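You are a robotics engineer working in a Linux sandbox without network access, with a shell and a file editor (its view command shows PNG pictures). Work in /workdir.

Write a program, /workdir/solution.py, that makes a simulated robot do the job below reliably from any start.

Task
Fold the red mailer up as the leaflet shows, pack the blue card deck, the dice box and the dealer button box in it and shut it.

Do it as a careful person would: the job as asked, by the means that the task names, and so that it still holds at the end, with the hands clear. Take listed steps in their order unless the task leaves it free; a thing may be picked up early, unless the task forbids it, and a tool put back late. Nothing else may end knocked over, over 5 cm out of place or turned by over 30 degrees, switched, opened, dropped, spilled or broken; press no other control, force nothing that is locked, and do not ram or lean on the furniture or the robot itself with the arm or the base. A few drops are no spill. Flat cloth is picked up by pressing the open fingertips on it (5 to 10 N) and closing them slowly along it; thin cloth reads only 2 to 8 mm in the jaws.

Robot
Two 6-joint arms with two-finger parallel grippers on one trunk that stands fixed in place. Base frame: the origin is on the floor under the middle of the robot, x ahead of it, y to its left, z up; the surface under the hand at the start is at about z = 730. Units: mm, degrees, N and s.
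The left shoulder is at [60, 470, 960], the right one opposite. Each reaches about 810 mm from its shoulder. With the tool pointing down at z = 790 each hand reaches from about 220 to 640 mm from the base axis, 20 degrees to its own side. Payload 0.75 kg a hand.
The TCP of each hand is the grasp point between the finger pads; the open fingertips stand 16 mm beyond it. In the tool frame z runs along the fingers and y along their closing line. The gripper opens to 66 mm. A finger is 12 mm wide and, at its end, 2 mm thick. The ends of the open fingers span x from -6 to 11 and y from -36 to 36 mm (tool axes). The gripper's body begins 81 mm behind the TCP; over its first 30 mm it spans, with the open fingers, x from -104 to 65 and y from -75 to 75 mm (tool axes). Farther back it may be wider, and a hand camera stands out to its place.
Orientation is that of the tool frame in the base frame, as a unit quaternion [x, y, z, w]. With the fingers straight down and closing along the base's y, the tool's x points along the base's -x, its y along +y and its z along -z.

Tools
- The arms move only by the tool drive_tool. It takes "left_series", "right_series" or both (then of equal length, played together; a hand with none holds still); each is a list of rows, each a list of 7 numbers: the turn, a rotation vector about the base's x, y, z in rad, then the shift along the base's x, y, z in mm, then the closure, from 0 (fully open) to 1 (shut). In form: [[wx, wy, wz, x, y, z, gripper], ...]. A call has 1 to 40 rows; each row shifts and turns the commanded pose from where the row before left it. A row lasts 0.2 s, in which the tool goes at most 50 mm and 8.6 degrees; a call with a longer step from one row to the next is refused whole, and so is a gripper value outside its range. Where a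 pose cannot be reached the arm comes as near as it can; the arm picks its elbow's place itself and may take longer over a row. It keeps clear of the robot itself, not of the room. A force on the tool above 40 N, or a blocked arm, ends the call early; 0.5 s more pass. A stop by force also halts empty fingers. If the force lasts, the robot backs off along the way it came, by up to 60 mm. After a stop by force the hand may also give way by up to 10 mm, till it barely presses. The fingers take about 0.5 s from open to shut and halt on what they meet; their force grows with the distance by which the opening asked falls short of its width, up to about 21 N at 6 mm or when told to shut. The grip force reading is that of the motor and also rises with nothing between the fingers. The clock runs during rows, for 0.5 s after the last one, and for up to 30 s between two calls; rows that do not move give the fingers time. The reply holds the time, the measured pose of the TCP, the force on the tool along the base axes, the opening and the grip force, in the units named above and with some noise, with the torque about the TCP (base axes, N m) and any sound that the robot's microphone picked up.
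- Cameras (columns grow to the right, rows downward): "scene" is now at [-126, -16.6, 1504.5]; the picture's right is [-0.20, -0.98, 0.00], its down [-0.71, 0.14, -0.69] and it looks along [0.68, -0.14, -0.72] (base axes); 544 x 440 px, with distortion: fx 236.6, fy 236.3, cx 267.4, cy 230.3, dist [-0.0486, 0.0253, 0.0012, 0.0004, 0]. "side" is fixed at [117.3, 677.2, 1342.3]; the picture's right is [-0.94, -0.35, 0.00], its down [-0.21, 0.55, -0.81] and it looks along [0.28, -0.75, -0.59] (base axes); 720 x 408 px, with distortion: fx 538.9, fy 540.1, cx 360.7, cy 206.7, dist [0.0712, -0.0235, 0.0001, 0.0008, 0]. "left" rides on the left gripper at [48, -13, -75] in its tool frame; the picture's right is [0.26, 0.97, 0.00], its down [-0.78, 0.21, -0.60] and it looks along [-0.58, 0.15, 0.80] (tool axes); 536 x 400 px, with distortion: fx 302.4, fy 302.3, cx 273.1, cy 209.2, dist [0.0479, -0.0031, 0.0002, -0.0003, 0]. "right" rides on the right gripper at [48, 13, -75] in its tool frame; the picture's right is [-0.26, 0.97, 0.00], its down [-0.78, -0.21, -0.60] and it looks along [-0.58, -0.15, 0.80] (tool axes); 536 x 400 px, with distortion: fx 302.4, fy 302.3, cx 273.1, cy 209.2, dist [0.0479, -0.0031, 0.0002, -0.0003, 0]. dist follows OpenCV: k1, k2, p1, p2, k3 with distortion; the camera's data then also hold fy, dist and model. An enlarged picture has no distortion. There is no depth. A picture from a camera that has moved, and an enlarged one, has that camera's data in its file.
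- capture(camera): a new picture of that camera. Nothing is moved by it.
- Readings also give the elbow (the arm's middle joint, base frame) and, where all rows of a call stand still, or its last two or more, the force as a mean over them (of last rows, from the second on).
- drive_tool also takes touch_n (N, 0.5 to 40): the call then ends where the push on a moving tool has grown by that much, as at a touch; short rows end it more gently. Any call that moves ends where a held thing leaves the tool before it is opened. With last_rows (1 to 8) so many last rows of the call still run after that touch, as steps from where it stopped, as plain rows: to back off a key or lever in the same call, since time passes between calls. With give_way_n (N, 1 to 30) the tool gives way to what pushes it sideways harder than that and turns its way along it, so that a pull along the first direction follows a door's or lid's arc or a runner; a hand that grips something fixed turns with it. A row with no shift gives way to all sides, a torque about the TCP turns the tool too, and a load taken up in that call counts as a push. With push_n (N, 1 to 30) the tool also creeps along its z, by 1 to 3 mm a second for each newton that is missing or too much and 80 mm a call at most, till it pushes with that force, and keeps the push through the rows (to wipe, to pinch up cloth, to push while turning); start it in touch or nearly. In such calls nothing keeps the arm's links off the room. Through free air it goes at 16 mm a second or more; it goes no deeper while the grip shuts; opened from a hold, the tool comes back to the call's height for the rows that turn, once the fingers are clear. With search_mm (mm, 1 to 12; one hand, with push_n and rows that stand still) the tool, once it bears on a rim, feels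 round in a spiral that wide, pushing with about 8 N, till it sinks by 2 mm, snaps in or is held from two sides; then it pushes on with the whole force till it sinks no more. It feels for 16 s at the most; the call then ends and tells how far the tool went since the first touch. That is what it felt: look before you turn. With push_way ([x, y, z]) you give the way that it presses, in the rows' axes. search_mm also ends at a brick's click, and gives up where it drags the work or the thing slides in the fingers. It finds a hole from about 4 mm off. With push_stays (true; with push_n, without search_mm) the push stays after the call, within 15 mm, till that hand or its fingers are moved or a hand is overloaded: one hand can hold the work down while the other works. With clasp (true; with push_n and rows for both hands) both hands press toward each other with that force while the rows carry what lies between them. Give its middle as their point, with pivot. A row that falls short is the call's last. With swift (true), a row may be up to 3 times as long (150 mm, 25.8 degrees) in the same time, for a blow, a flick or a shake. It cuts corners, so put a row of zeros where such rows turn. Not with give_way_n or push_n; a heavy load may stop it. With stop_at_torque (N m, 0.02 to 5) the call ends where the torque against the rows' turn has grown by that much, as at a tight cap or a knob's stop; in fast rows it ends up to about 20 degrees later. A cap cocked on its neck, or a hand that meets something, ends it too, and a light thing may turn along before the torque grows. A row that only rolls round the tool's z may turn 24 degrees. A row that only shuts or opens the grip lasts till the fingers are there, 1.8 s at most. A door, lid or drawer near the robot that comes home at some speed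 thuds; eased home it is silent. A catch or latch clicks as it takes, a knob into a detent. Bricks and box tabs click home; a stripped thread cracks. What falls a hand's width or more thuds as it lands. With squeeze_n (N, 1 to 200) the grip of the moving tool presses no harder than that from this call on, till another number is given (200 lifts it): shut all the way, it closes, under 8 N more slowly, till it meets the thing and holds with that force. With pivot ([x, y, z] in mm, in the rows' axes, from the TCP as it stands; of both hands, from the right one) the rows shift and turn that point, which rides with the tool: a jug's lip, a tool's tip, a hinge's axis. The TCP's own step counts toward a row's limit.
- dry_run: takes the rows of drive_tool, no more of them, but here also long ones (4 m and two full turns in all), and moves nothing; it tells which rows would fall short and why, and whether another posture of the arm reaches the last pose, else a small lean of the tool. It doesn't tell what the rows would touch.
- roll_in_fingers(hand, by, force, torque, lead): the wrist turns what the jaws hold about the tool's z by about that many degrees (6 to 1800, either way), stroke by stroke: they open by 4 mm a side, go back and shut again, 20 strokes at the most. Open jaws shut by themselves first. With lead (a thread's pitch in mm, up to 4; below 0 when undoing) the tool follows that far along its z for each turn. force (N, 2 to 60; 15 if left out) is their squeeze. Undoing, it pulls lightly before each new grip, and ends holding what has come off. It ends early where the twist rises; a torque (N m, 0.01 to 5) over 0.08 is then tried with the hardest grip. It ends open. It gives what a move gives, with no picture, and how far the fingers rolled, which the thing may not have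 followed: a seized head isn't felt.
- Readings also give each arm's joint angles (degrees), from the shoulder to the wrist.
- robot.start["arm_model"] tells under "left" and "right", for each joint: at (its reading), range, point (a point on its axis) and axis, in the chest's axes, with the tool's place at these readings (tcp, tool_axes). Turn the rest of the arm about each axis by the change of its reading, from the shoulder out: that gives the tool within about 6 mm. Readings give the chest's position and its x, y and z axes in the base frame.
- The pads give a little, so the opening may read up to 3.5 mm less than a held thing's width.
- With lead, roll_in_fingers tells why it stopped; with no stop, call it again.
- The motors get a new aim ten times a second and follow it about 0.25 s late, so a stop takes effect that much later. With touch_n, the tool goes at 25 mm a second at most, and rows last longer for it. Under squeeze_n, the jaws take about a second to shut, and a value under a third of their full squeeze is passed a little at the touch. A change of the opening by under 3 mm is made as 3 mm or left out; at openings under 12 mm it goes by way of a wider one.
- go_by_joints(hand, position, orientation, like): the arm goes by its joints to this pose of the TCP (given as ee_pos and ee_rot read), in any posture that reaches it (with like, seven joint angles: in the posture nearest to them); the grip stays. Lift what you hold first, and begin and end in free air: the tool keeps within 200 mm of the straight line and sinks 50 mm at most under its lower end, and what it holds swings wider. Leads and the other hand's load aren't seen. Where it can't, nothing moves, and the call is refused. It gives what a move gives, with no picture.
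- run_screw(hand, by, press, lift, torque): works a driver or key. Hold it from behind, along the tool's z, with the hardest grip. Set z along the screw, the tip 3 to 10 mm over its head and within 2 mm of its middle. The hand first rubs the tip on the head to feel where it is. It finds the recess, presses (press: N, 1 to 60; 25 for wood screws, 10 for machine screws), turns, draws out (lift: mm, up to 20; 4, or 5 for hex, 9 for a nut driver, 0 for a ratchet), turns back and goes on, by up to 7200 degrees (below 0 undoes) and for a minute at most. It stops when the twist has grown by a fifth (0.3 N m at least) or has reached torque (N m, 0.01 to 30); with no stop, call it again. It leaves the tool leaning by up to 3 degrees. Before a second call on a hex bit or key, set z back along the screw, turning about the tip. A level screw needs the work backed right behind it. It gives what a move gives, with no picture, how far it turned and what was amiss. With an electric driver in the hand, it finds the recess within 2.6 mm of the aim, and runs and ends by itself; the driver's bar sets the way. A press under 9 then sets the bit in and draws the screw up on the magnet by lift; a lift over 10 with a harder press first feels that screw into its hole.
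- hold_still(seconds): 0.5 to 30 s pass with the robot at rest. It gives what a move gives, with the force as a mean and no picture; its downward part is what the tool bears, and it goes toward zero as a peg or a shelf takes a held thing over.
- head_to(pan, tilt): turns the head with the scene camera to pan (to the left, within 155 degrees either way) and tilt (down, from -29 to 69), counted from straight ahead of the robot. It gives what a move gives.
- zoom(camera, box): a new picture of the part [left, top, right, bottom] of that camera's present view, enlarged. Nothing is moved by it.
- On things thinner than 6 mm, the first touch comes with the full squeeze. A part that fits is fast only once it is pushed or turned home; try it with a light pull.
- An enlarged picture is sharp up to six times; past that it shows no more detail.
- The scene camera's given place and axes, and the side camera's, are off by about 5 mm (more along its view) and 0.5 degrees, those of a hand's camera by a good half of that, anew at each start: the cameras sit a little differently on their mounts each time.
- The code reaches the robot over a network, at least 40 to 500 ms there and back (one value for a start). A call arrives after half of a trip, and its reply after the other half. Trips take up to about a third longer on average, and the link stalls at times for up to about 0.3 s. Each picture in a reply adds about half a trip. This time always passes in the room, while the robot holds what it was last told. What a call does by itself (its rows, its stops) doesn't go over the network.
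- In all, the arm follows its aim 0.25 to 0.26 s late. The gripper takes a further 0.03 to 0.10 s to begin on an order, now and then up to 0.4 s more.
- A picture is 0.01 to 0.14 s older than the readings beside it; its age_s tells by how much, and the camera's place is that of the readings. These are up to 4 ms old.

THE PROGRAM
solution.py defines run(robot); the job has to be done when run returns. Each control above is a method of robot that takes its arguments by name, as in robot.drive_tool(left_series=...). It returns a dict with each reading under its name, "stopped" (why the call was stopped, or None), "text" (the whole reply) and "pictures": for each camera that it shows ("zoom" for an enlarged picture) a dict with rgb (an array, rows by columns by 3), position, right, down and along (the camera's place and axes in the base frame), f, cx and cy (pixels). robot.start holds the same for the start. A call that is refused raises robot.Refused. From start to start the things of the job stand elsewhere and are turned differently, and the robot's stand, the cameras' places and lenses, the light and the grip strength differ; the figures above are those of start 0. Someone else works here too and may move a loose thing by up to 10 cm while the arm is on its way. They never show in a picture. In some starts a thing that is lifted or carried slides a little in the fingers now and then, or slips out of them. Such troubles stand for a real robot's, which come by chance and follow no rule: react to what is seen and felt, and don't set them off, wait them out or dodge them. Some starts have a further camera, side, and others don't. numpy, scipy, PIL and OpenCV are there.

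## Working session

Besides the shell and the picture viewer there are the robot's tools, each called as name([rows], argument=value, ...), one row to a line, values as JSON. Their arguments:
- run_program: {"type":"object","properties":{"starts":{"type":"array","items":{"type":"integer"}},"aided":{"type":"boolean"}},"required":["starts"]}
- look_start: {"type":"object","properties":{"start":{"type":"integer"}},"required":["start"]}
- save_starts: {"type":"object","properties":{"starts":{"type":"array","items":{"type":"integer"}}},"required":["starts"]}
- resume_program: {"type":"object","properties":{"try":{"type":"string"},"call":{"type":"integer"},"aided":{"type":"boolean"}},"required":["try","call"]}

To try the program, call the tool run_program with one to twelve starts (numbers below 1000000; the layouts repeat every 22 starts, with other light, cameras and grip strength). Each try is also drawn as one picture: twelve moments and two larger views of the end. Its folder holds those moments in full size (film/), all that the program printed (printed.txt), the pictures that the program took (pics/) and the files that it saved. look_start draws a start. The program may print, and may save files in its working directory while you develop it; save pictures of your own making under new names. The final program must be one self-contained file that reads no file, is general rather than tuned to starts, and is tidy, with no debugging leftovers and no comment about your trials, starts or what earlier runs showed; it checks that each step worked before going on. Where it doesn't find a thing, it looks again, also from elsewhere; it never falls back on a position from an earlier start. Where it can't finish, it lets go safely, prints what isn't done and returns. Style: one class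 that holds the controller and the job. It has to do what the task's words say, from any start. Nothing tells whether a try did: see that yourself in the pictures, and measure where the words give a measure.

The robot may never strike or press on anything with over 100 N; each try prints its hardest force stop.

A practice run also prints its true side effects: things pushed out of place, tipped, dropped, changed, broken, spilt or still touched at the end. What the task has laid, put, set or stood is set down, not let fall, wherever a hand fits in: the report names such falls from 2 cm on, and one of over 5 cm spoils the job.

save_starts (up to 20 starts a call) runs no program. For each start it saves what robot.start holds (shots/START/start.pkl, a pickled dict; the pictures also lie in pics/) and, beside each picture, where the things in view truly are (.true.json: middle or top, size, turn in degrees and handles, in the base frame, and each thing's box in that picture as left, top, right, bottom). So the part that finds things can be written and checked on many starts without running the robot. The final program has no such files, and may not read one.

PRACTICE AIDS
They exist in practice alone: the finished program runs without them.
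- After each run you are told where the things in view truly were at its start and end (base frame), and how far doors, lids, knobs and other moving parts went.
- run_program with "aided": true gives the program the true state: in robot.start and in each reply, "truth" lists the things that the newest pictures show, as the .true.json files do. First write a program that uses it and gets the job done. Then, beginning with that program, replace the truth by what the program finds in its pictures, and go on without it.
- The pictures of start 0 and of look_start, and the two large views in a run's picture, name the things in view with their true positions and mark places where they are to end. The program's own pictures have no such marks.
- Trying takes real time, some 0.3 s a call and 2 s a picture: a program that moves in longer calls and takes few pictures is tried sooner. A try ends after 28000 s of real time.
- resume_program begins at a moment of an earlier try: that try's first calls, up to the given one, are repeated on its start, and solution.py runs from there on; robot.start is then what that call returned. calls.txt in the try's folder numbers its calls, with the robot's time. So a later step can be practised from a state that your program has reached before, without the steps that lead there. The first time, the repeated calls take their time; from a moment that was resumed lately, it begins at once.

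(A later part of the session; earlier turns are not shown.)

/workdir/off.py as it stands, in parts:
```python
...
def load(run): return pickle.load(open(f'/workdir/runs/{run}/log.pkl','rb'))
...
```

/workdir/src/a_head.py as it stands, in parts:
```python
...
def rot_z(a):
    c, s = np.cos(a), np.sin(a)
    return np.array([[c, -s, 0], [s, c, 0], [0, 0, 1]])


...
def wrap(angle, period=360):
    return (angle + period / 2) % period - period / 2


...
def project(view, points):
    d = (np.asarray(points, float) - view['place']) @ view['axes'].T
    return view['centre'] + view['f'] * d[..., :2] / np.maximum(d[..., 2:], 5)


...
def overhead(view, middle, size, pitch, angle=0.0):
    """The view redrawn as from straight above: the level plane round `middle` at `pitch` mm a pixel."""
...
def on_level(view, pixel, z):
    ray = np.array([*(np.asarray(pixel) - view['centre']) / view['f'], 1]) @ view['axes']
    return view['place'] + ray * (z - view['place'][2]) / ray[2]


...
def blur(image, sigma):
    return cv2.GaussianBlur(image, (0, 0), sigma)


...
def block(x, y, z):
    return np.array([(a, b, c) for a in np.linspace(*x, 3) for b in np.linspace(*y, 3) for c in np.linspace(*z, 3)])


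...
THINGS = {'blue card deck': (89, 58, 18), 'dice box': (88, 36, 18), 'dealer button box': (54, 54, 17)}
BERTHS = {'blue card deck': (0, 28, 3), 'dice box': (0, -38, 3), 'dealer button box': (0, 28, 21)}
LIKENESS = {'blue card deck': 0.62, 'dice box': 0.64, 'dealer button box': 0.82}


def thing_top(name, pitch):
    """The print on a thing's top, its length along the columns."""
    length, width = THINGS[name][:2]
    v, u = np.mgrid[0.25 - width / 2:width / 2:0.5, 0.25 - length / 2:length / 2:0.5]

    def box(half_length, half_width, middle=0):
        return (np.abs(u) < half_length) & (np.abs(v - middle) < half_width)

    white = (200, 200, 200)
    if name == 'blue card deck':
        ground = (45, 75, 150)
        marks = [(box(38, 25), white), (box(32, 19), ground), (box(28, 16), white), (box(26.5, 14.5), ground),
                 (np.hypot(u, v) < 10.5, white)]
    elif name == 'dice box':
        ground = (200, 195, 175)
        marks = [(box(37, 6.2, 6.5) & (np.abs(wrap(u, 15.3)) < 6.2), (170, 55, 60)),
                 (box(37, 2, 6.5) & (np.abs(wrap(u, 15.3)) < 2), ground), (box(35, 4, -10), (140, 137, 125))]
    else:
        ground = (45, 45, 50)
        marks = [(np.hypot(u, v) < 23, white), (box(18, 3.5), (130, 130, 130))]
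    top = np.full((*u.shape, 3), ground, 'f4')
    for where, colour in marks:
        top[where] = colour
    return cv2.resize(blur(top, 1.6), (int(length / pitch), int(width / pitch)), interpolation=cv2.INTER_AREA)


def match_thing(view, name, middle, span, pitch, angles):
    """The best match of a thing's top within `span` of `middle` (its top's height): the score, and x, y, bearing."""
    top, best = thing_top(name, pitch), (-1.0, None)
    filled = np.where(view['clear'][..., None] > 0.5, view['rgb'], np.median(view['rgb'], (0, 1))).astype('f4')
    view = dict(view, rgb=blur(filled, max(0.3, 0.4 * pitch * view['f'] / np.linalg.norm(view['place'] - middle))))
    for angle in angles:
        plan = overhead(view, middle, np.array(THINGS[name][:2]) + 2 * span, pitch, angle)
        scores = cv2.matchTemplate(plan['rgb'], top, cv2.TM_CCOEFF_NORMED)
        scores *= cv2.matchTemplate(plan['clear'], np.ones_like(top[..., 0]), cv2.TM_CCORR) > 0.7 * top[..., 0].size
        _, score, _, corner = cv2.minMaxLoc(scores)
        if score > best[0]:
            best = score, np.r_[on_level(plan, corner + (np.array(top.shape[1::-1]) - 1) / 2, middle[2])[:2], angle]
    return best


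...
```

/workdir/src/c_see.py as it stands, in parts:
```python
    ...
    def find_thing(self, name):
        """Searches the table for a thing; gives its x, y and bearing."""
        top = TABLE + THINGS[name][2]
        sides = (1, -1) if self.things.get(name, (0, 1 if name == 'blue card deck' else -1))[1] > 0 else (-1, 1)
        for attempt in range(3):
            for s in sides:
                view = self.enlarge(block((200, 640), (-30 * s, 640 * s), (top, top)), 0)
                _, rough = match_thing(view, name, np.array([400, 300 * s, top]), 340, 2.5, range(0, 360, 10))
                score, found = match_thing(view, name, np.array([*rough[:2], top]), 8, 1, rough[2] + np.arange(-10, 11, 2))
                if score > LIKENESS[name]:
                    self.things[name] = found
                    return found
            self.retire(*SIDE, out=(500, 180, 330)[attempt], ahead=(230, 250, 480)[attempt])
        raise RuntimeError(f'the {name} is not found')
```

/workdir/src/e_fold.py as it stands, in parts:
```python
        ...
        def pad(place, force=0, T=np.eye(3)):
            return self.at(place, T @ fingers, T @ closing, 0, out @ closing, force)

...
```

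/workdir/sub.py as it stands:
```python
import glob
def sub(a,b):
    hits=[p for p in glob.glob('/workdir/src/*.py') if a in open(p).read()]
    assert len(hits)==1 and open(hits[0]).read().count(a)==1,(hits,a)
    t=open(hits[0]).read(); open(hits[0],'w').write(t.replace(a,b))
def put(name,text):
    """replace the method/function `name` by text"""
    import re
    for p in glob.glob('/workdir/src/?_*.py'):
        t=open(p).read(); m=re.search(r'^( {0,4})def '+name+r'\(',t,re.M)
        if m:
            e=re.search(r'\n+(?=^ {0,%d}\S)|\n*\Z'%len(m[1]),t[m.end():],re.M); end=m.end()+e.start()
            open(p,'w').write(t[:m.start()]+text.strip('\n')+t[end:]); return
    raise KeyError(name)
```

View /tmp/a.png

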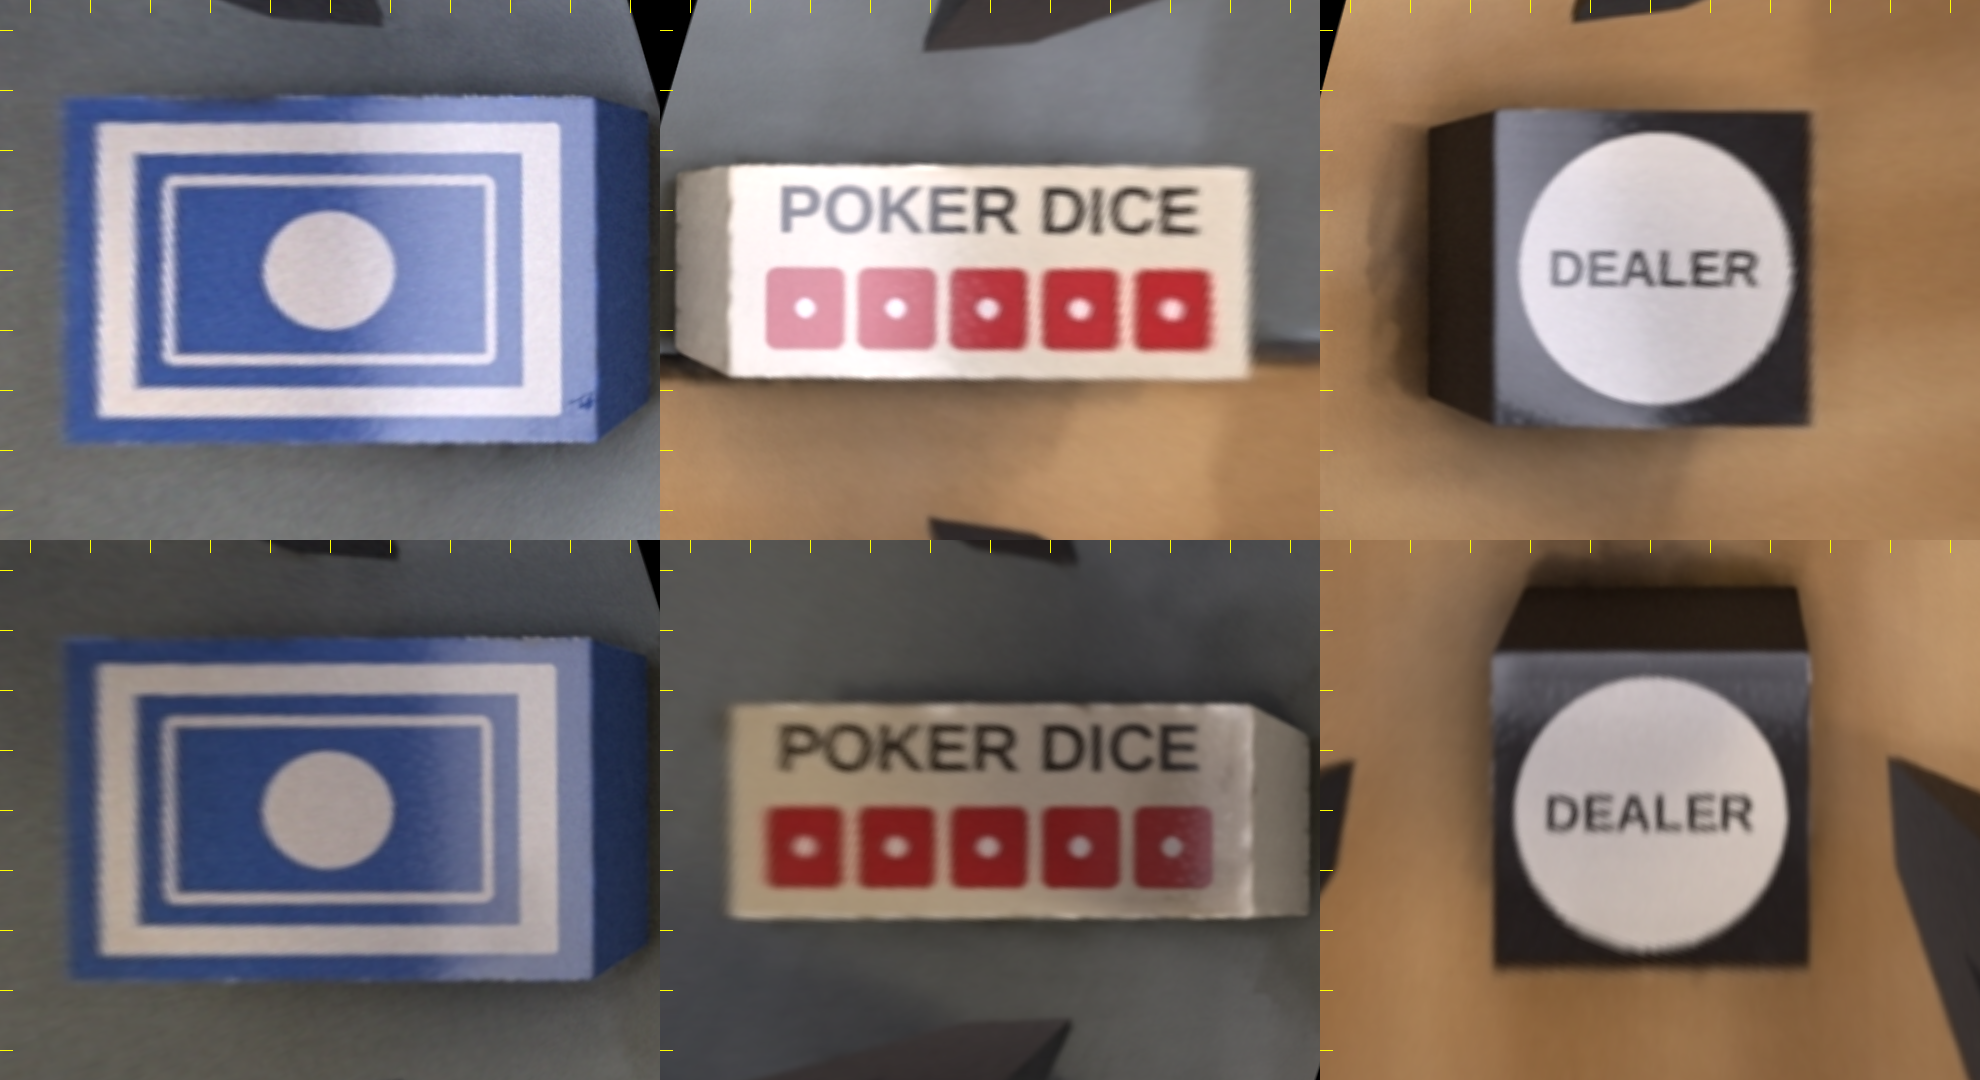

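```bash
cd /workdir && cp -r src old/src_057 && python - <<'E'
from sub import *
put('thing_top','''
def slopes(image, floor):
    """The directions in which an image brightens, and those of its edges with the angle doubled; up to 1 long."""
    gy, gx = np.gradient(np.atleast_3d(image), axis=(0, 1))
    steep = gx ** 2 + gy ** 2 + floor ** 2
    k = gx.shape[2] // 2
    return np.dstack([np.dstack([gx[..., k], gy[..., k]]) / np.sqrt(steep[..., k:k + 1]),
                      np.dstack([(gx ** 2 - gy ** 2).sum(2), (2 * gx * gy).sum(2)]) / steep.sum(2)[..., None]])


def thing_top(name, pitch):
    """The slopes of the print on a thing's top and the edges of its outline, its length along the columns."""
    length, width = THINGS[name][:2]
    v, u = ((np.arange(4 * n) - (4 * n - 1) / 2) * pitch / 4 for n in (int(width / pitch) + 6, int(length / pitch) + 6))
    v = v[:, None]

    def box(half_length, half_width, middle=0):
        return (np.abs(u) < half_length) & (np.abs(v - middle) < half_width)

    if name == 'blue card deck':
        bright = box(38.5, 24.5) ^ box(32, 19.5) ^ box(28, 16) ^ box(26, 14.2) ^ (np.hypot(u / 11, v / 10) < 1)
    elif name == 'dice box':
        off = wrap(u, 15.3)
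        bright = 0.4 * box(35, 4, -10) + (box(38, 6.7, 6.5) & (np.abs(off) < 6.5) & (np.hypot(off, v - 6.5) > 1.9))
        bright = 1 - bright
    else:
        bright = (np.hypot(u, v) < 22.8) - 0.4 * box(17.5, 3)
    drawn = [blur(cv2.resize(image.astype('f4'), None, fx=0.25, fy=0.25, interpolation=cv2.INTER_AREA), 0.8)
             for image in (bright, box(length / 2, width / 2))]
    top = np.dstack([slopes(drawn[0], 0.2)[..., :2], 0.7 * slopes(drawn[1], 0.2)[..., 2:]])
    return top / np.linalg.norm(top, axis=2).sum()
''')
put('match_thing','''
def match_thing(view, name, middle, span, pitch, angles):
    """The best match of a thing's top within `span` of `middle` (its top's height): the score, and x, y, bearing."""
    top, best = thing_top(name, pitch), (-1.0, None)
    sigma = max(0.5, 0.7 * pitch * view['f'] / np.linalg.norm(view['place'] - middle))
    view = dict(view, rgb=np.log(blur(view['rgb'], sigma) + 12))
    for angle in angles:
        plan = overhead(view, middle, np.array(top.shape[1::-1]) * pitch + 2 * span, pitch, angle)
        scores = cv2.matchTemplate(slopes(plan['rgb'], 0.03) * plan['clear'][..., None], top, cv2.TM_CCORR)
        _, score, _, corner = cv2.minMaxLoc(scores)
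        if score > best[0]:
            best = score, np.r_[on_level(plan, corner + (np.array(top.shape[1::-1]) - 1) / 2, middle[2])[:2], angle]
    return best
''')
E
cat > x/things_eval.py <<'E'
import sys; sys.path.insert(0,'/workdir')
from off import *
S=pickle.load(open('/tmp/things.pkl','rb')); R={}
for e in S:
    v=e['view']; n=e['name']; t=time.time(); scene=v['camera']=='scene'
    span=300 if scene and not e['inbox'] else 40
    cs,c=match_thing(v,n,e['top'],span,2,range(0,360,8))
    sc,p=match_thing(v,n,np.r_[c[:2],e['top'][2]],5,1,c[2]+np.arange(-7,7.1,1)); dt=time.time()-t
    m=dict(v,clear=v['clear'].copy()); L,W,_=THINGS[n]
    cv2.fillConvexPoly(m['clear'],cv2.convexHull(np.round(project(v,block((-L/2-3,L/2+3),(-W/2-3,W/2+3),(0,0))@rot_z(np.radians(e['yaw'])).T+e['top'])).astype('i4')),0)
    fs,f=match_thing(m,n,e['top'],300 if scene else 90,2,range(0,360,8)); fs2,_=match_thing(m,n,np.r_[f[:2],e['top'][2]],5,1,f[2]+np.arange(-7,7.1,1))
    R.setdefault((n,v['camera'],bool(e['inbox'])),[]).append((cs,sc,fs,fs2,np.linalg.norm(p[:2]-e['top'][:2]),abs(wrap(p[2]-e['yaw'],90 if L==W else 180)),dt))
    r=R[(n,v['camera'],bool(e['inbox']))][-1]
    if r[4]>14 or r[5]>3.5: print('BAD',e['run'],e['call'],n,np.round(r,2))
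np.set_printoptions(precision=2)
for k,r in sorted(R.items()): r=np.array(r); print(k,len(r),'true min',r[:,:2].min(0),'false max',r[:,2:4].max(0),'err',r[:,4:].max(0))
E
python x/things_eval.py
```

```text
BAD 057_start1 407 blue card deck [0.3 0.2 0.3 0.2 4.1 5.  0.2]
BAD 057_start2 74 dice box [ 0.7  0.7  0.2  0.1 14.1  0.   0.1]
BAD 057_start2 78 dice box [ 0.7  0.7  0.2  0.2 14.   0.   0.1]
BAD 057_start2 89 dice box [ 0.7  0.7  0.2  0.1 14.1  1.   0.1]
BAD 057_start2 97 dice box [ 0.7  0.7  0.2  0.1 15.1  0.   0.1]
BAD 057_start4 68 dice box [ 0.7  0.7  0.3  0.2 21.8  0.   0.1]
BAD 057_start4 99 dealer button box [ 0.7  0.7  0.4  0.3 14.3  1.   1.5]
BAD 057_start4 410 dice box [ 0.7  0.7  0.3  0.2 14.1  0.   0.1]
BAD 057_start4 413 dice box [ 0.6  0.7  0.2  0.2 14.9  0.   0.1]
BAD 057_start4 430 dice box [ 0.6  0.7  0.5  0.3 26.   0.   0.1]
BAD 057_start4 432 dice box [ 0.6  0.7  0.4  0.3 26.   0.   0.1]
BAD 057_start5 370 dice box [ 0.6  0.5  0.5  0.3 16.6  2.   0.1]
BAD 057_start5 374 dice box [ 0.5  0.6  0.4  0.2 17.2  0.   0.1]
('blue card deck', 'left', False) 22 true min [0.66 0.63] false max [0.23 0.16] err [10.07  1.    0.2 ]
('blue card deck', 'scene', False) 15 true min [0.91 0.85] false max [0.32 0.22] err [9.21 1.   1.94]
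('blue card deck', 'scene', True) 6 true min [0.29 0.18] false max [0.4  0.31] err [10.2   5.    0.17]
('dealer button box', 'right', False) 21 true min [0.78 0.73] false max [0.48 0.4 ] err [11.66  1.    0.19]
('dealer button box', 'scene', False) 14 true min [0.72 0.69] false max [0.45 0.34] err [14.32  1.    1.83]
('dealer button box', 'scene', True) 2 true min [0.86 0.75] false max [0.43 0.45] err [5.14 1.   0.14]
('dice box', 'right', False) 17 true min [0.61 0.65] false max [0.3  0.24] err [21.84  1.    0.18]
('dice box', 'scene', False) 11 true min [0.65 0.81] false max [0.45 0.3 ] err [12.96  1.    1.85]
('dice box', 'scene', True) 6 true min [0.54 0.52] false max [0.53 0.34] err [26.    2.    0.17]
```

```bash
cd /workdir && sed -i "s/e\['top'\]\[2\]\],5,1,c\[2\]/e['top'][2]],20,1,c[2]/; s/e\['top'\]\[2\]\],5,1,f\[2\]/e['top'][2]],20,1,f[2]/" x/things_eval.py && ls /tmp/things.pkl && python x/things_eval.py
```

```text
/tmp/things.pkl
BAD 057_start1 407 blue card deck [0.3 0.2 0.3 0.2 4.1 5.  0.2]
BAD 057_start2 74 dice box [ 0.7  0.7  0.2  0.1 14.1  0.   0.2]
BAD 057_start2 78 dice box [ 0.7  0.7  0.2  0.2 14.   0.   0.2]
BAD 057_start2 89 dice box [ 0.7  0.7  0.2  0.2 14.1  1.   0.2]
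BAD 057_start2 97 dice box [ 0.7  0.7  0.2  0.1 15.1  0.   0.2]
BAD 057_start4 68 dice box [ 0.7  0.7  0.3  0.2 21.8  0.   0.1]
BAD 057_start4 99 dealer button box [ 0.7  0.7  0.4  0.3 14.3  1.   1.4]
BAD 057_start4 410 dice box [ 0.7  0.7  0.3  0.2 14.1  0.   0.1]
BAD 057_start4 413 dice box [ 0.6  0.7  0.2  0.2 14.9  0.   0.1]
BAD 057_start5 370 dice box [ 0.6  0.6  0.5  0.3 14.3  0.   0.1]
BAD 057_start5 374 dice box [ 0.5  0.6  0.4  0.2 15.   1.   0.1]
('blue card deck', 'left', False) 22 true min [0.66 0.63] false max [0.23 0.16] err [10.07  1.    0.21]
('blue card deck', 'scene', False) 15 true min [0.91 0.85] false max [0.32 0.22] err [9.21 1.   2.25]
('blue card deck', 'scene', True) 6 true min [0.29 0.18] false max [0.4  0.31] err [10.2   5.    0.17]
('dealer button box', 'right', False) 21 true min [0.78 0.73] false max [0.48 0.4 ] err [11.66  1.    0.17]
('dealer button box', 'scene', False) 14 true min [0.72 0.69] false max [0.45 0.34] err [14.32  1.    1.56]
('dealer button box', 'scene', True) 2 true min [0.86 0.75] false max [0.43 0.45] err [5.14 1.   0.15]
('dice box', 'right', False) 17 true min [0.61 0.65] false max [0.3  0.24] err [21.84  1.    0.2 ]
('dice box', 'scene', False) 11 true min [0.65 0.81] false max [0.45 0.3 ] err [12.96  1.    1.68]
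('dice box', 'scene', True) 6 true min [0.54 0.58] false max [0.53 0.34] err [14.97  1.    0.15]
```

```bash
cd /workdir && python - <<'E'
from off import *
S=pickle.load(open('/tmp/things.pkl','rb')); ims=[]
for run,c in (('057_start2',78),('057_start5',370),('057_start4',68)):
    e=[e for e in S if e['run']==run and e['call']==c and 'dice' in e['name']][0]; v=e['view']
    top=thing_top(e['name'],1)
    sigma = max(0.5, 0.7 * v['f'] / np.linalg.norm(v['place'] - e['top']))
    w = dict(v, rgb=np.log(blur(v['rgb'], sigma) + 12))
    for a in (e['yaw'],e['yaw']+180):
        plan=overhead(w,e['top'],np.array(top.shape[1::-1])+60,1,a); F=slopes(plan['rgb'],.03)*plan['clear'][...,None]
        sc=cv2.matchTemplate(F,top,cv2.TM_CCORR); print(run,a,np.round(sc.max(0)[::2]*100).astype(int))
        if sc.max()>.5: ims.append(np.hstack([F[...,k] for k in range(4)]))
ims.append(np.hstack([np.pad(top[...,k]/np.abs(top).max(),30) for k in range(4)]))
cv2.imwrite('/tmp/a.png',cv2.resize((np.vstack(ims)*127+128).astype('u1'),None,fx=2.5,fy=2.5))
E
```

```text
057_start2 5.0 [26 21 34 40 32 35 57 54 30 34 48 44 34 52 83 61 32 40 49 38 28 43 58 37 26 34 34 25 21 37 40]
057_start2 185.0 [34 31 15 17 26 26 18 28 48 33 19 28 38 28 23 46 66 38 22 33 37 24 22 42 45 25 22 30 23 15 16]
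057_start5 180.0 [24 26 41 43 26 28 40 41 31 40 63 52 38 40 49 36 37 48 71 46 35 41 47 31 30 41 48 26 26 34 33]
057_start5 360.0 [25 27 15 17 39 32 15 20 36 30 19 35 58 36 18 25 38 28 23 41 51 29 20 30 29 19 18 33 33 17 15]
057_start4 116.0 [38 40 31 43 63 52 31 39 54 44 36 64 90 64 38 48 56 39 31 50 61 43 33 42 41 26 25 40 42 27 24]
057_start4 296.0 [17 19 34 32 17 17 32 32 23 33 51 40 27 27 44 35 30 48 72 47 32 33 42 28 26 41 51 33 26 31 28]
```

View /tmp/a.png

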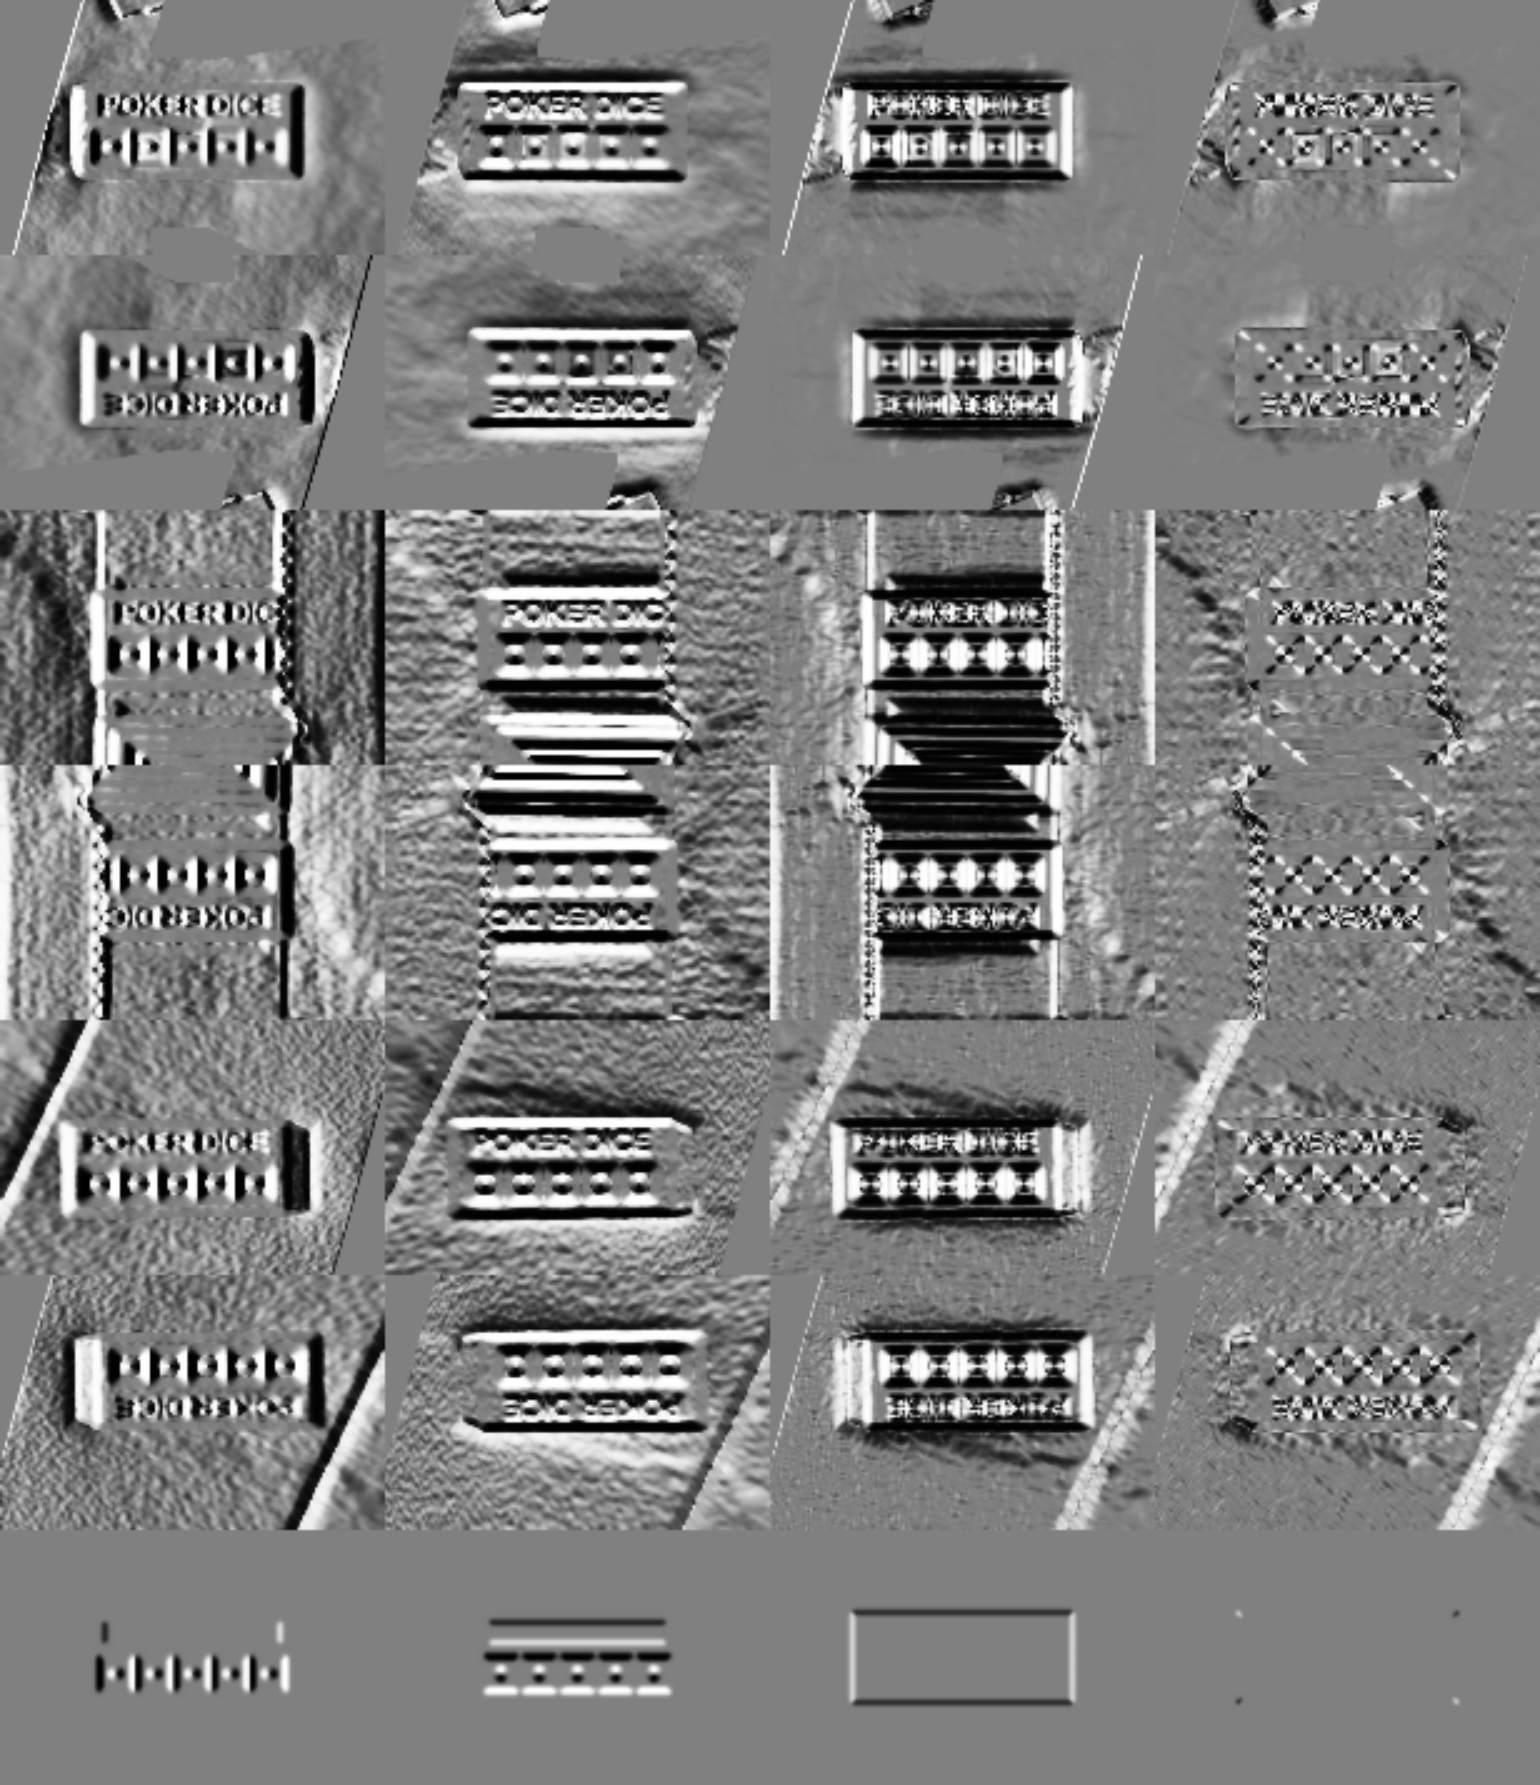

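```bash
cd /workdir && python - <<'E'
from sub import *
put('match_thing','''
def match_top(view, name, middle, span, pitch, angles):
    top, best = thing_top(name, pitch), (-1.0, None)
    sigma = max(0.5, 0.7 * pitch * view['f'] / np.linalg.norm(view['place'] - middle))
    view = dict(view, rgb=np.log(blur(view['rgb'], sigma) + 12))
    for angle in angles:
        plan = overhead(view, middle, np.array(top.shape[1::-1]) * pitch + 2 * span, pitch, angle)
        scores = cv2.matchTemplate(slopes(plan['rgb'], 0.03) * plan['clear'][..., None], top, cv2.TM_CCORR)
        _, score, _, corner = cv2.minMaxLoc(scores)
        if score > best[0]:
            best = score, np.r_[on_level(plan, corner + (np.array(top.shape[1::-1]) - 1) / 2, middle[2])[:2], angle]
    return best


def match_thing(view, name, middle, span):
    """The x, y and bearing of a thing whose top lies within `span` of `middle` and level with it; None if not seen."""
    _, rough = match_top(view, name, middle, span, 2, range(0, 360, 6))
    angles = rough[2] + np.add.outer((0, 180), np.arange(-6, 7)).ravel()
    score, place = match_top(view, name, np.r_[rough[:2], middle[2]], 20, 1, angles)
    return place if score > LIKENESS[name] else None
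''')
sub("LIKENESS = {'blue card deck': 0.62, 'dice box': 0.64, 'dealer button box': 0.82}","LIKENESS = {'blue card deck': 0.45, 'dice box': 0.52, 'dealer button box': 0.57}")
E
cat > x/things_eval.py <<'E'
import sys; sys.path.insert(0,'/workdir')
from off import *
S=pickle.load(open('/tmp/things.pkl','rb')); R={}
def both(v,n,middle,span):
    cs,c=match_top(v,n,middle,span,2,range(0,360,6))
    return cs,*match_top(v,n,np.r_[c[:2],middle[2]],20,1,c[2]+np.add.outer((0,180),np.arange(-6,7)).ravel())
for e in S:
    v=e['view']; n=e['name']; t=time.time(); scene=v['camera']=='scene'
    cs,sc,p=both(v,n,e['top'],300 if scene and not e['inbox'] else 40); dt=time.time()-t
    m=dict(v,clear=v['clear'].copy()); L,W,_=THINGS[n]
    cv2.fillConvexPoly(m['clear'],cv2.convexHull(np.round(project(v,block((-L/2-3,L/2+3),(-W/2-3,W/2+3),(0,0))@rot_z(np.radians(e['yaw'])).T+e['top'])).astype('i4')),0)
    fs,fs2,_=both(m,n,e['top'],300 if scene else 90)
    R.setdefault((n,v['camera'],bool(e['inbox'])),[]).append((cs,sc,fs,fs2,np.linalg.norm(p[:2]-e['top'][:2]),abs(wrap(p[2]-e['yaw'],90 if L==W else 180)),dt))
    r=R[(n,v['camera'],bool(e['inbox']))][-1]
    if r[4]>13.5 or r[5]>3.5 or sc<LIKENESS[n]+.06 or fs2>LIKENESS[n]-.06: print('BAD',e['run'],e['call'],n,np.round(np.array(r)*100))
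np.set_printoptions(precision=2)
for k,r in sorted(R.items()): r=np.array(r); print(k,len(r),'true min',r[:,:2].min(0),'false max',r[:,2:4].max(0),'err',r[:,4:].max(0))
E
python x/things_eval.py
```

```text
BAD 057_start1 407 blue card deck [ 29.  18.  32.  25. 412. 500.  23.]
BAD 057_start4 99 dealer button box [  72.   69.   44.   33. 1456.  100.  189.]
('blue card deck', 'left', False) 22 true min [0.66 0.63] false max [0.23 0.16] err [10.07  1.    0.25]
('blue card deck', 'scene', False) 15 true min [0.88 0.85] false max [0.32 0.22] err [8.49 1.   2.2 ]
('blue card deck', 'scene', True) 6 true min [0.29 0.18] false max [0.4  0.31] err [10.2   5.    0.24]
('dealer button box', 'right', False) 21 true min [0.79 0.73] false max [0.48 0.4 ] err [11.66  1.    0.21]
('dealer button box', 'scene', False) 14 true min [0.72 0.69] false max [0.45 0.34] err [14.56  1.    1.98]
('dealer button box', 'scene', True) 2 true min [0.86 0.75] false max [0.42 0.45] err [5.11 0.   0.2 ]
('dice box', 'right', False) 17 true min [0.62 0.83] false max [0.31 0.23] err [10.31  1.    0.21]
('dice box', 'scene', False) 11 true min [0.72 0.81] false max [0.46 0.3 ] err [13.15  1.    2.12]
('dice box', 'scene', True) 6 true min [0.58 0.69] false max [0.54 0.34] err [11.11  1.    0.21]
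```

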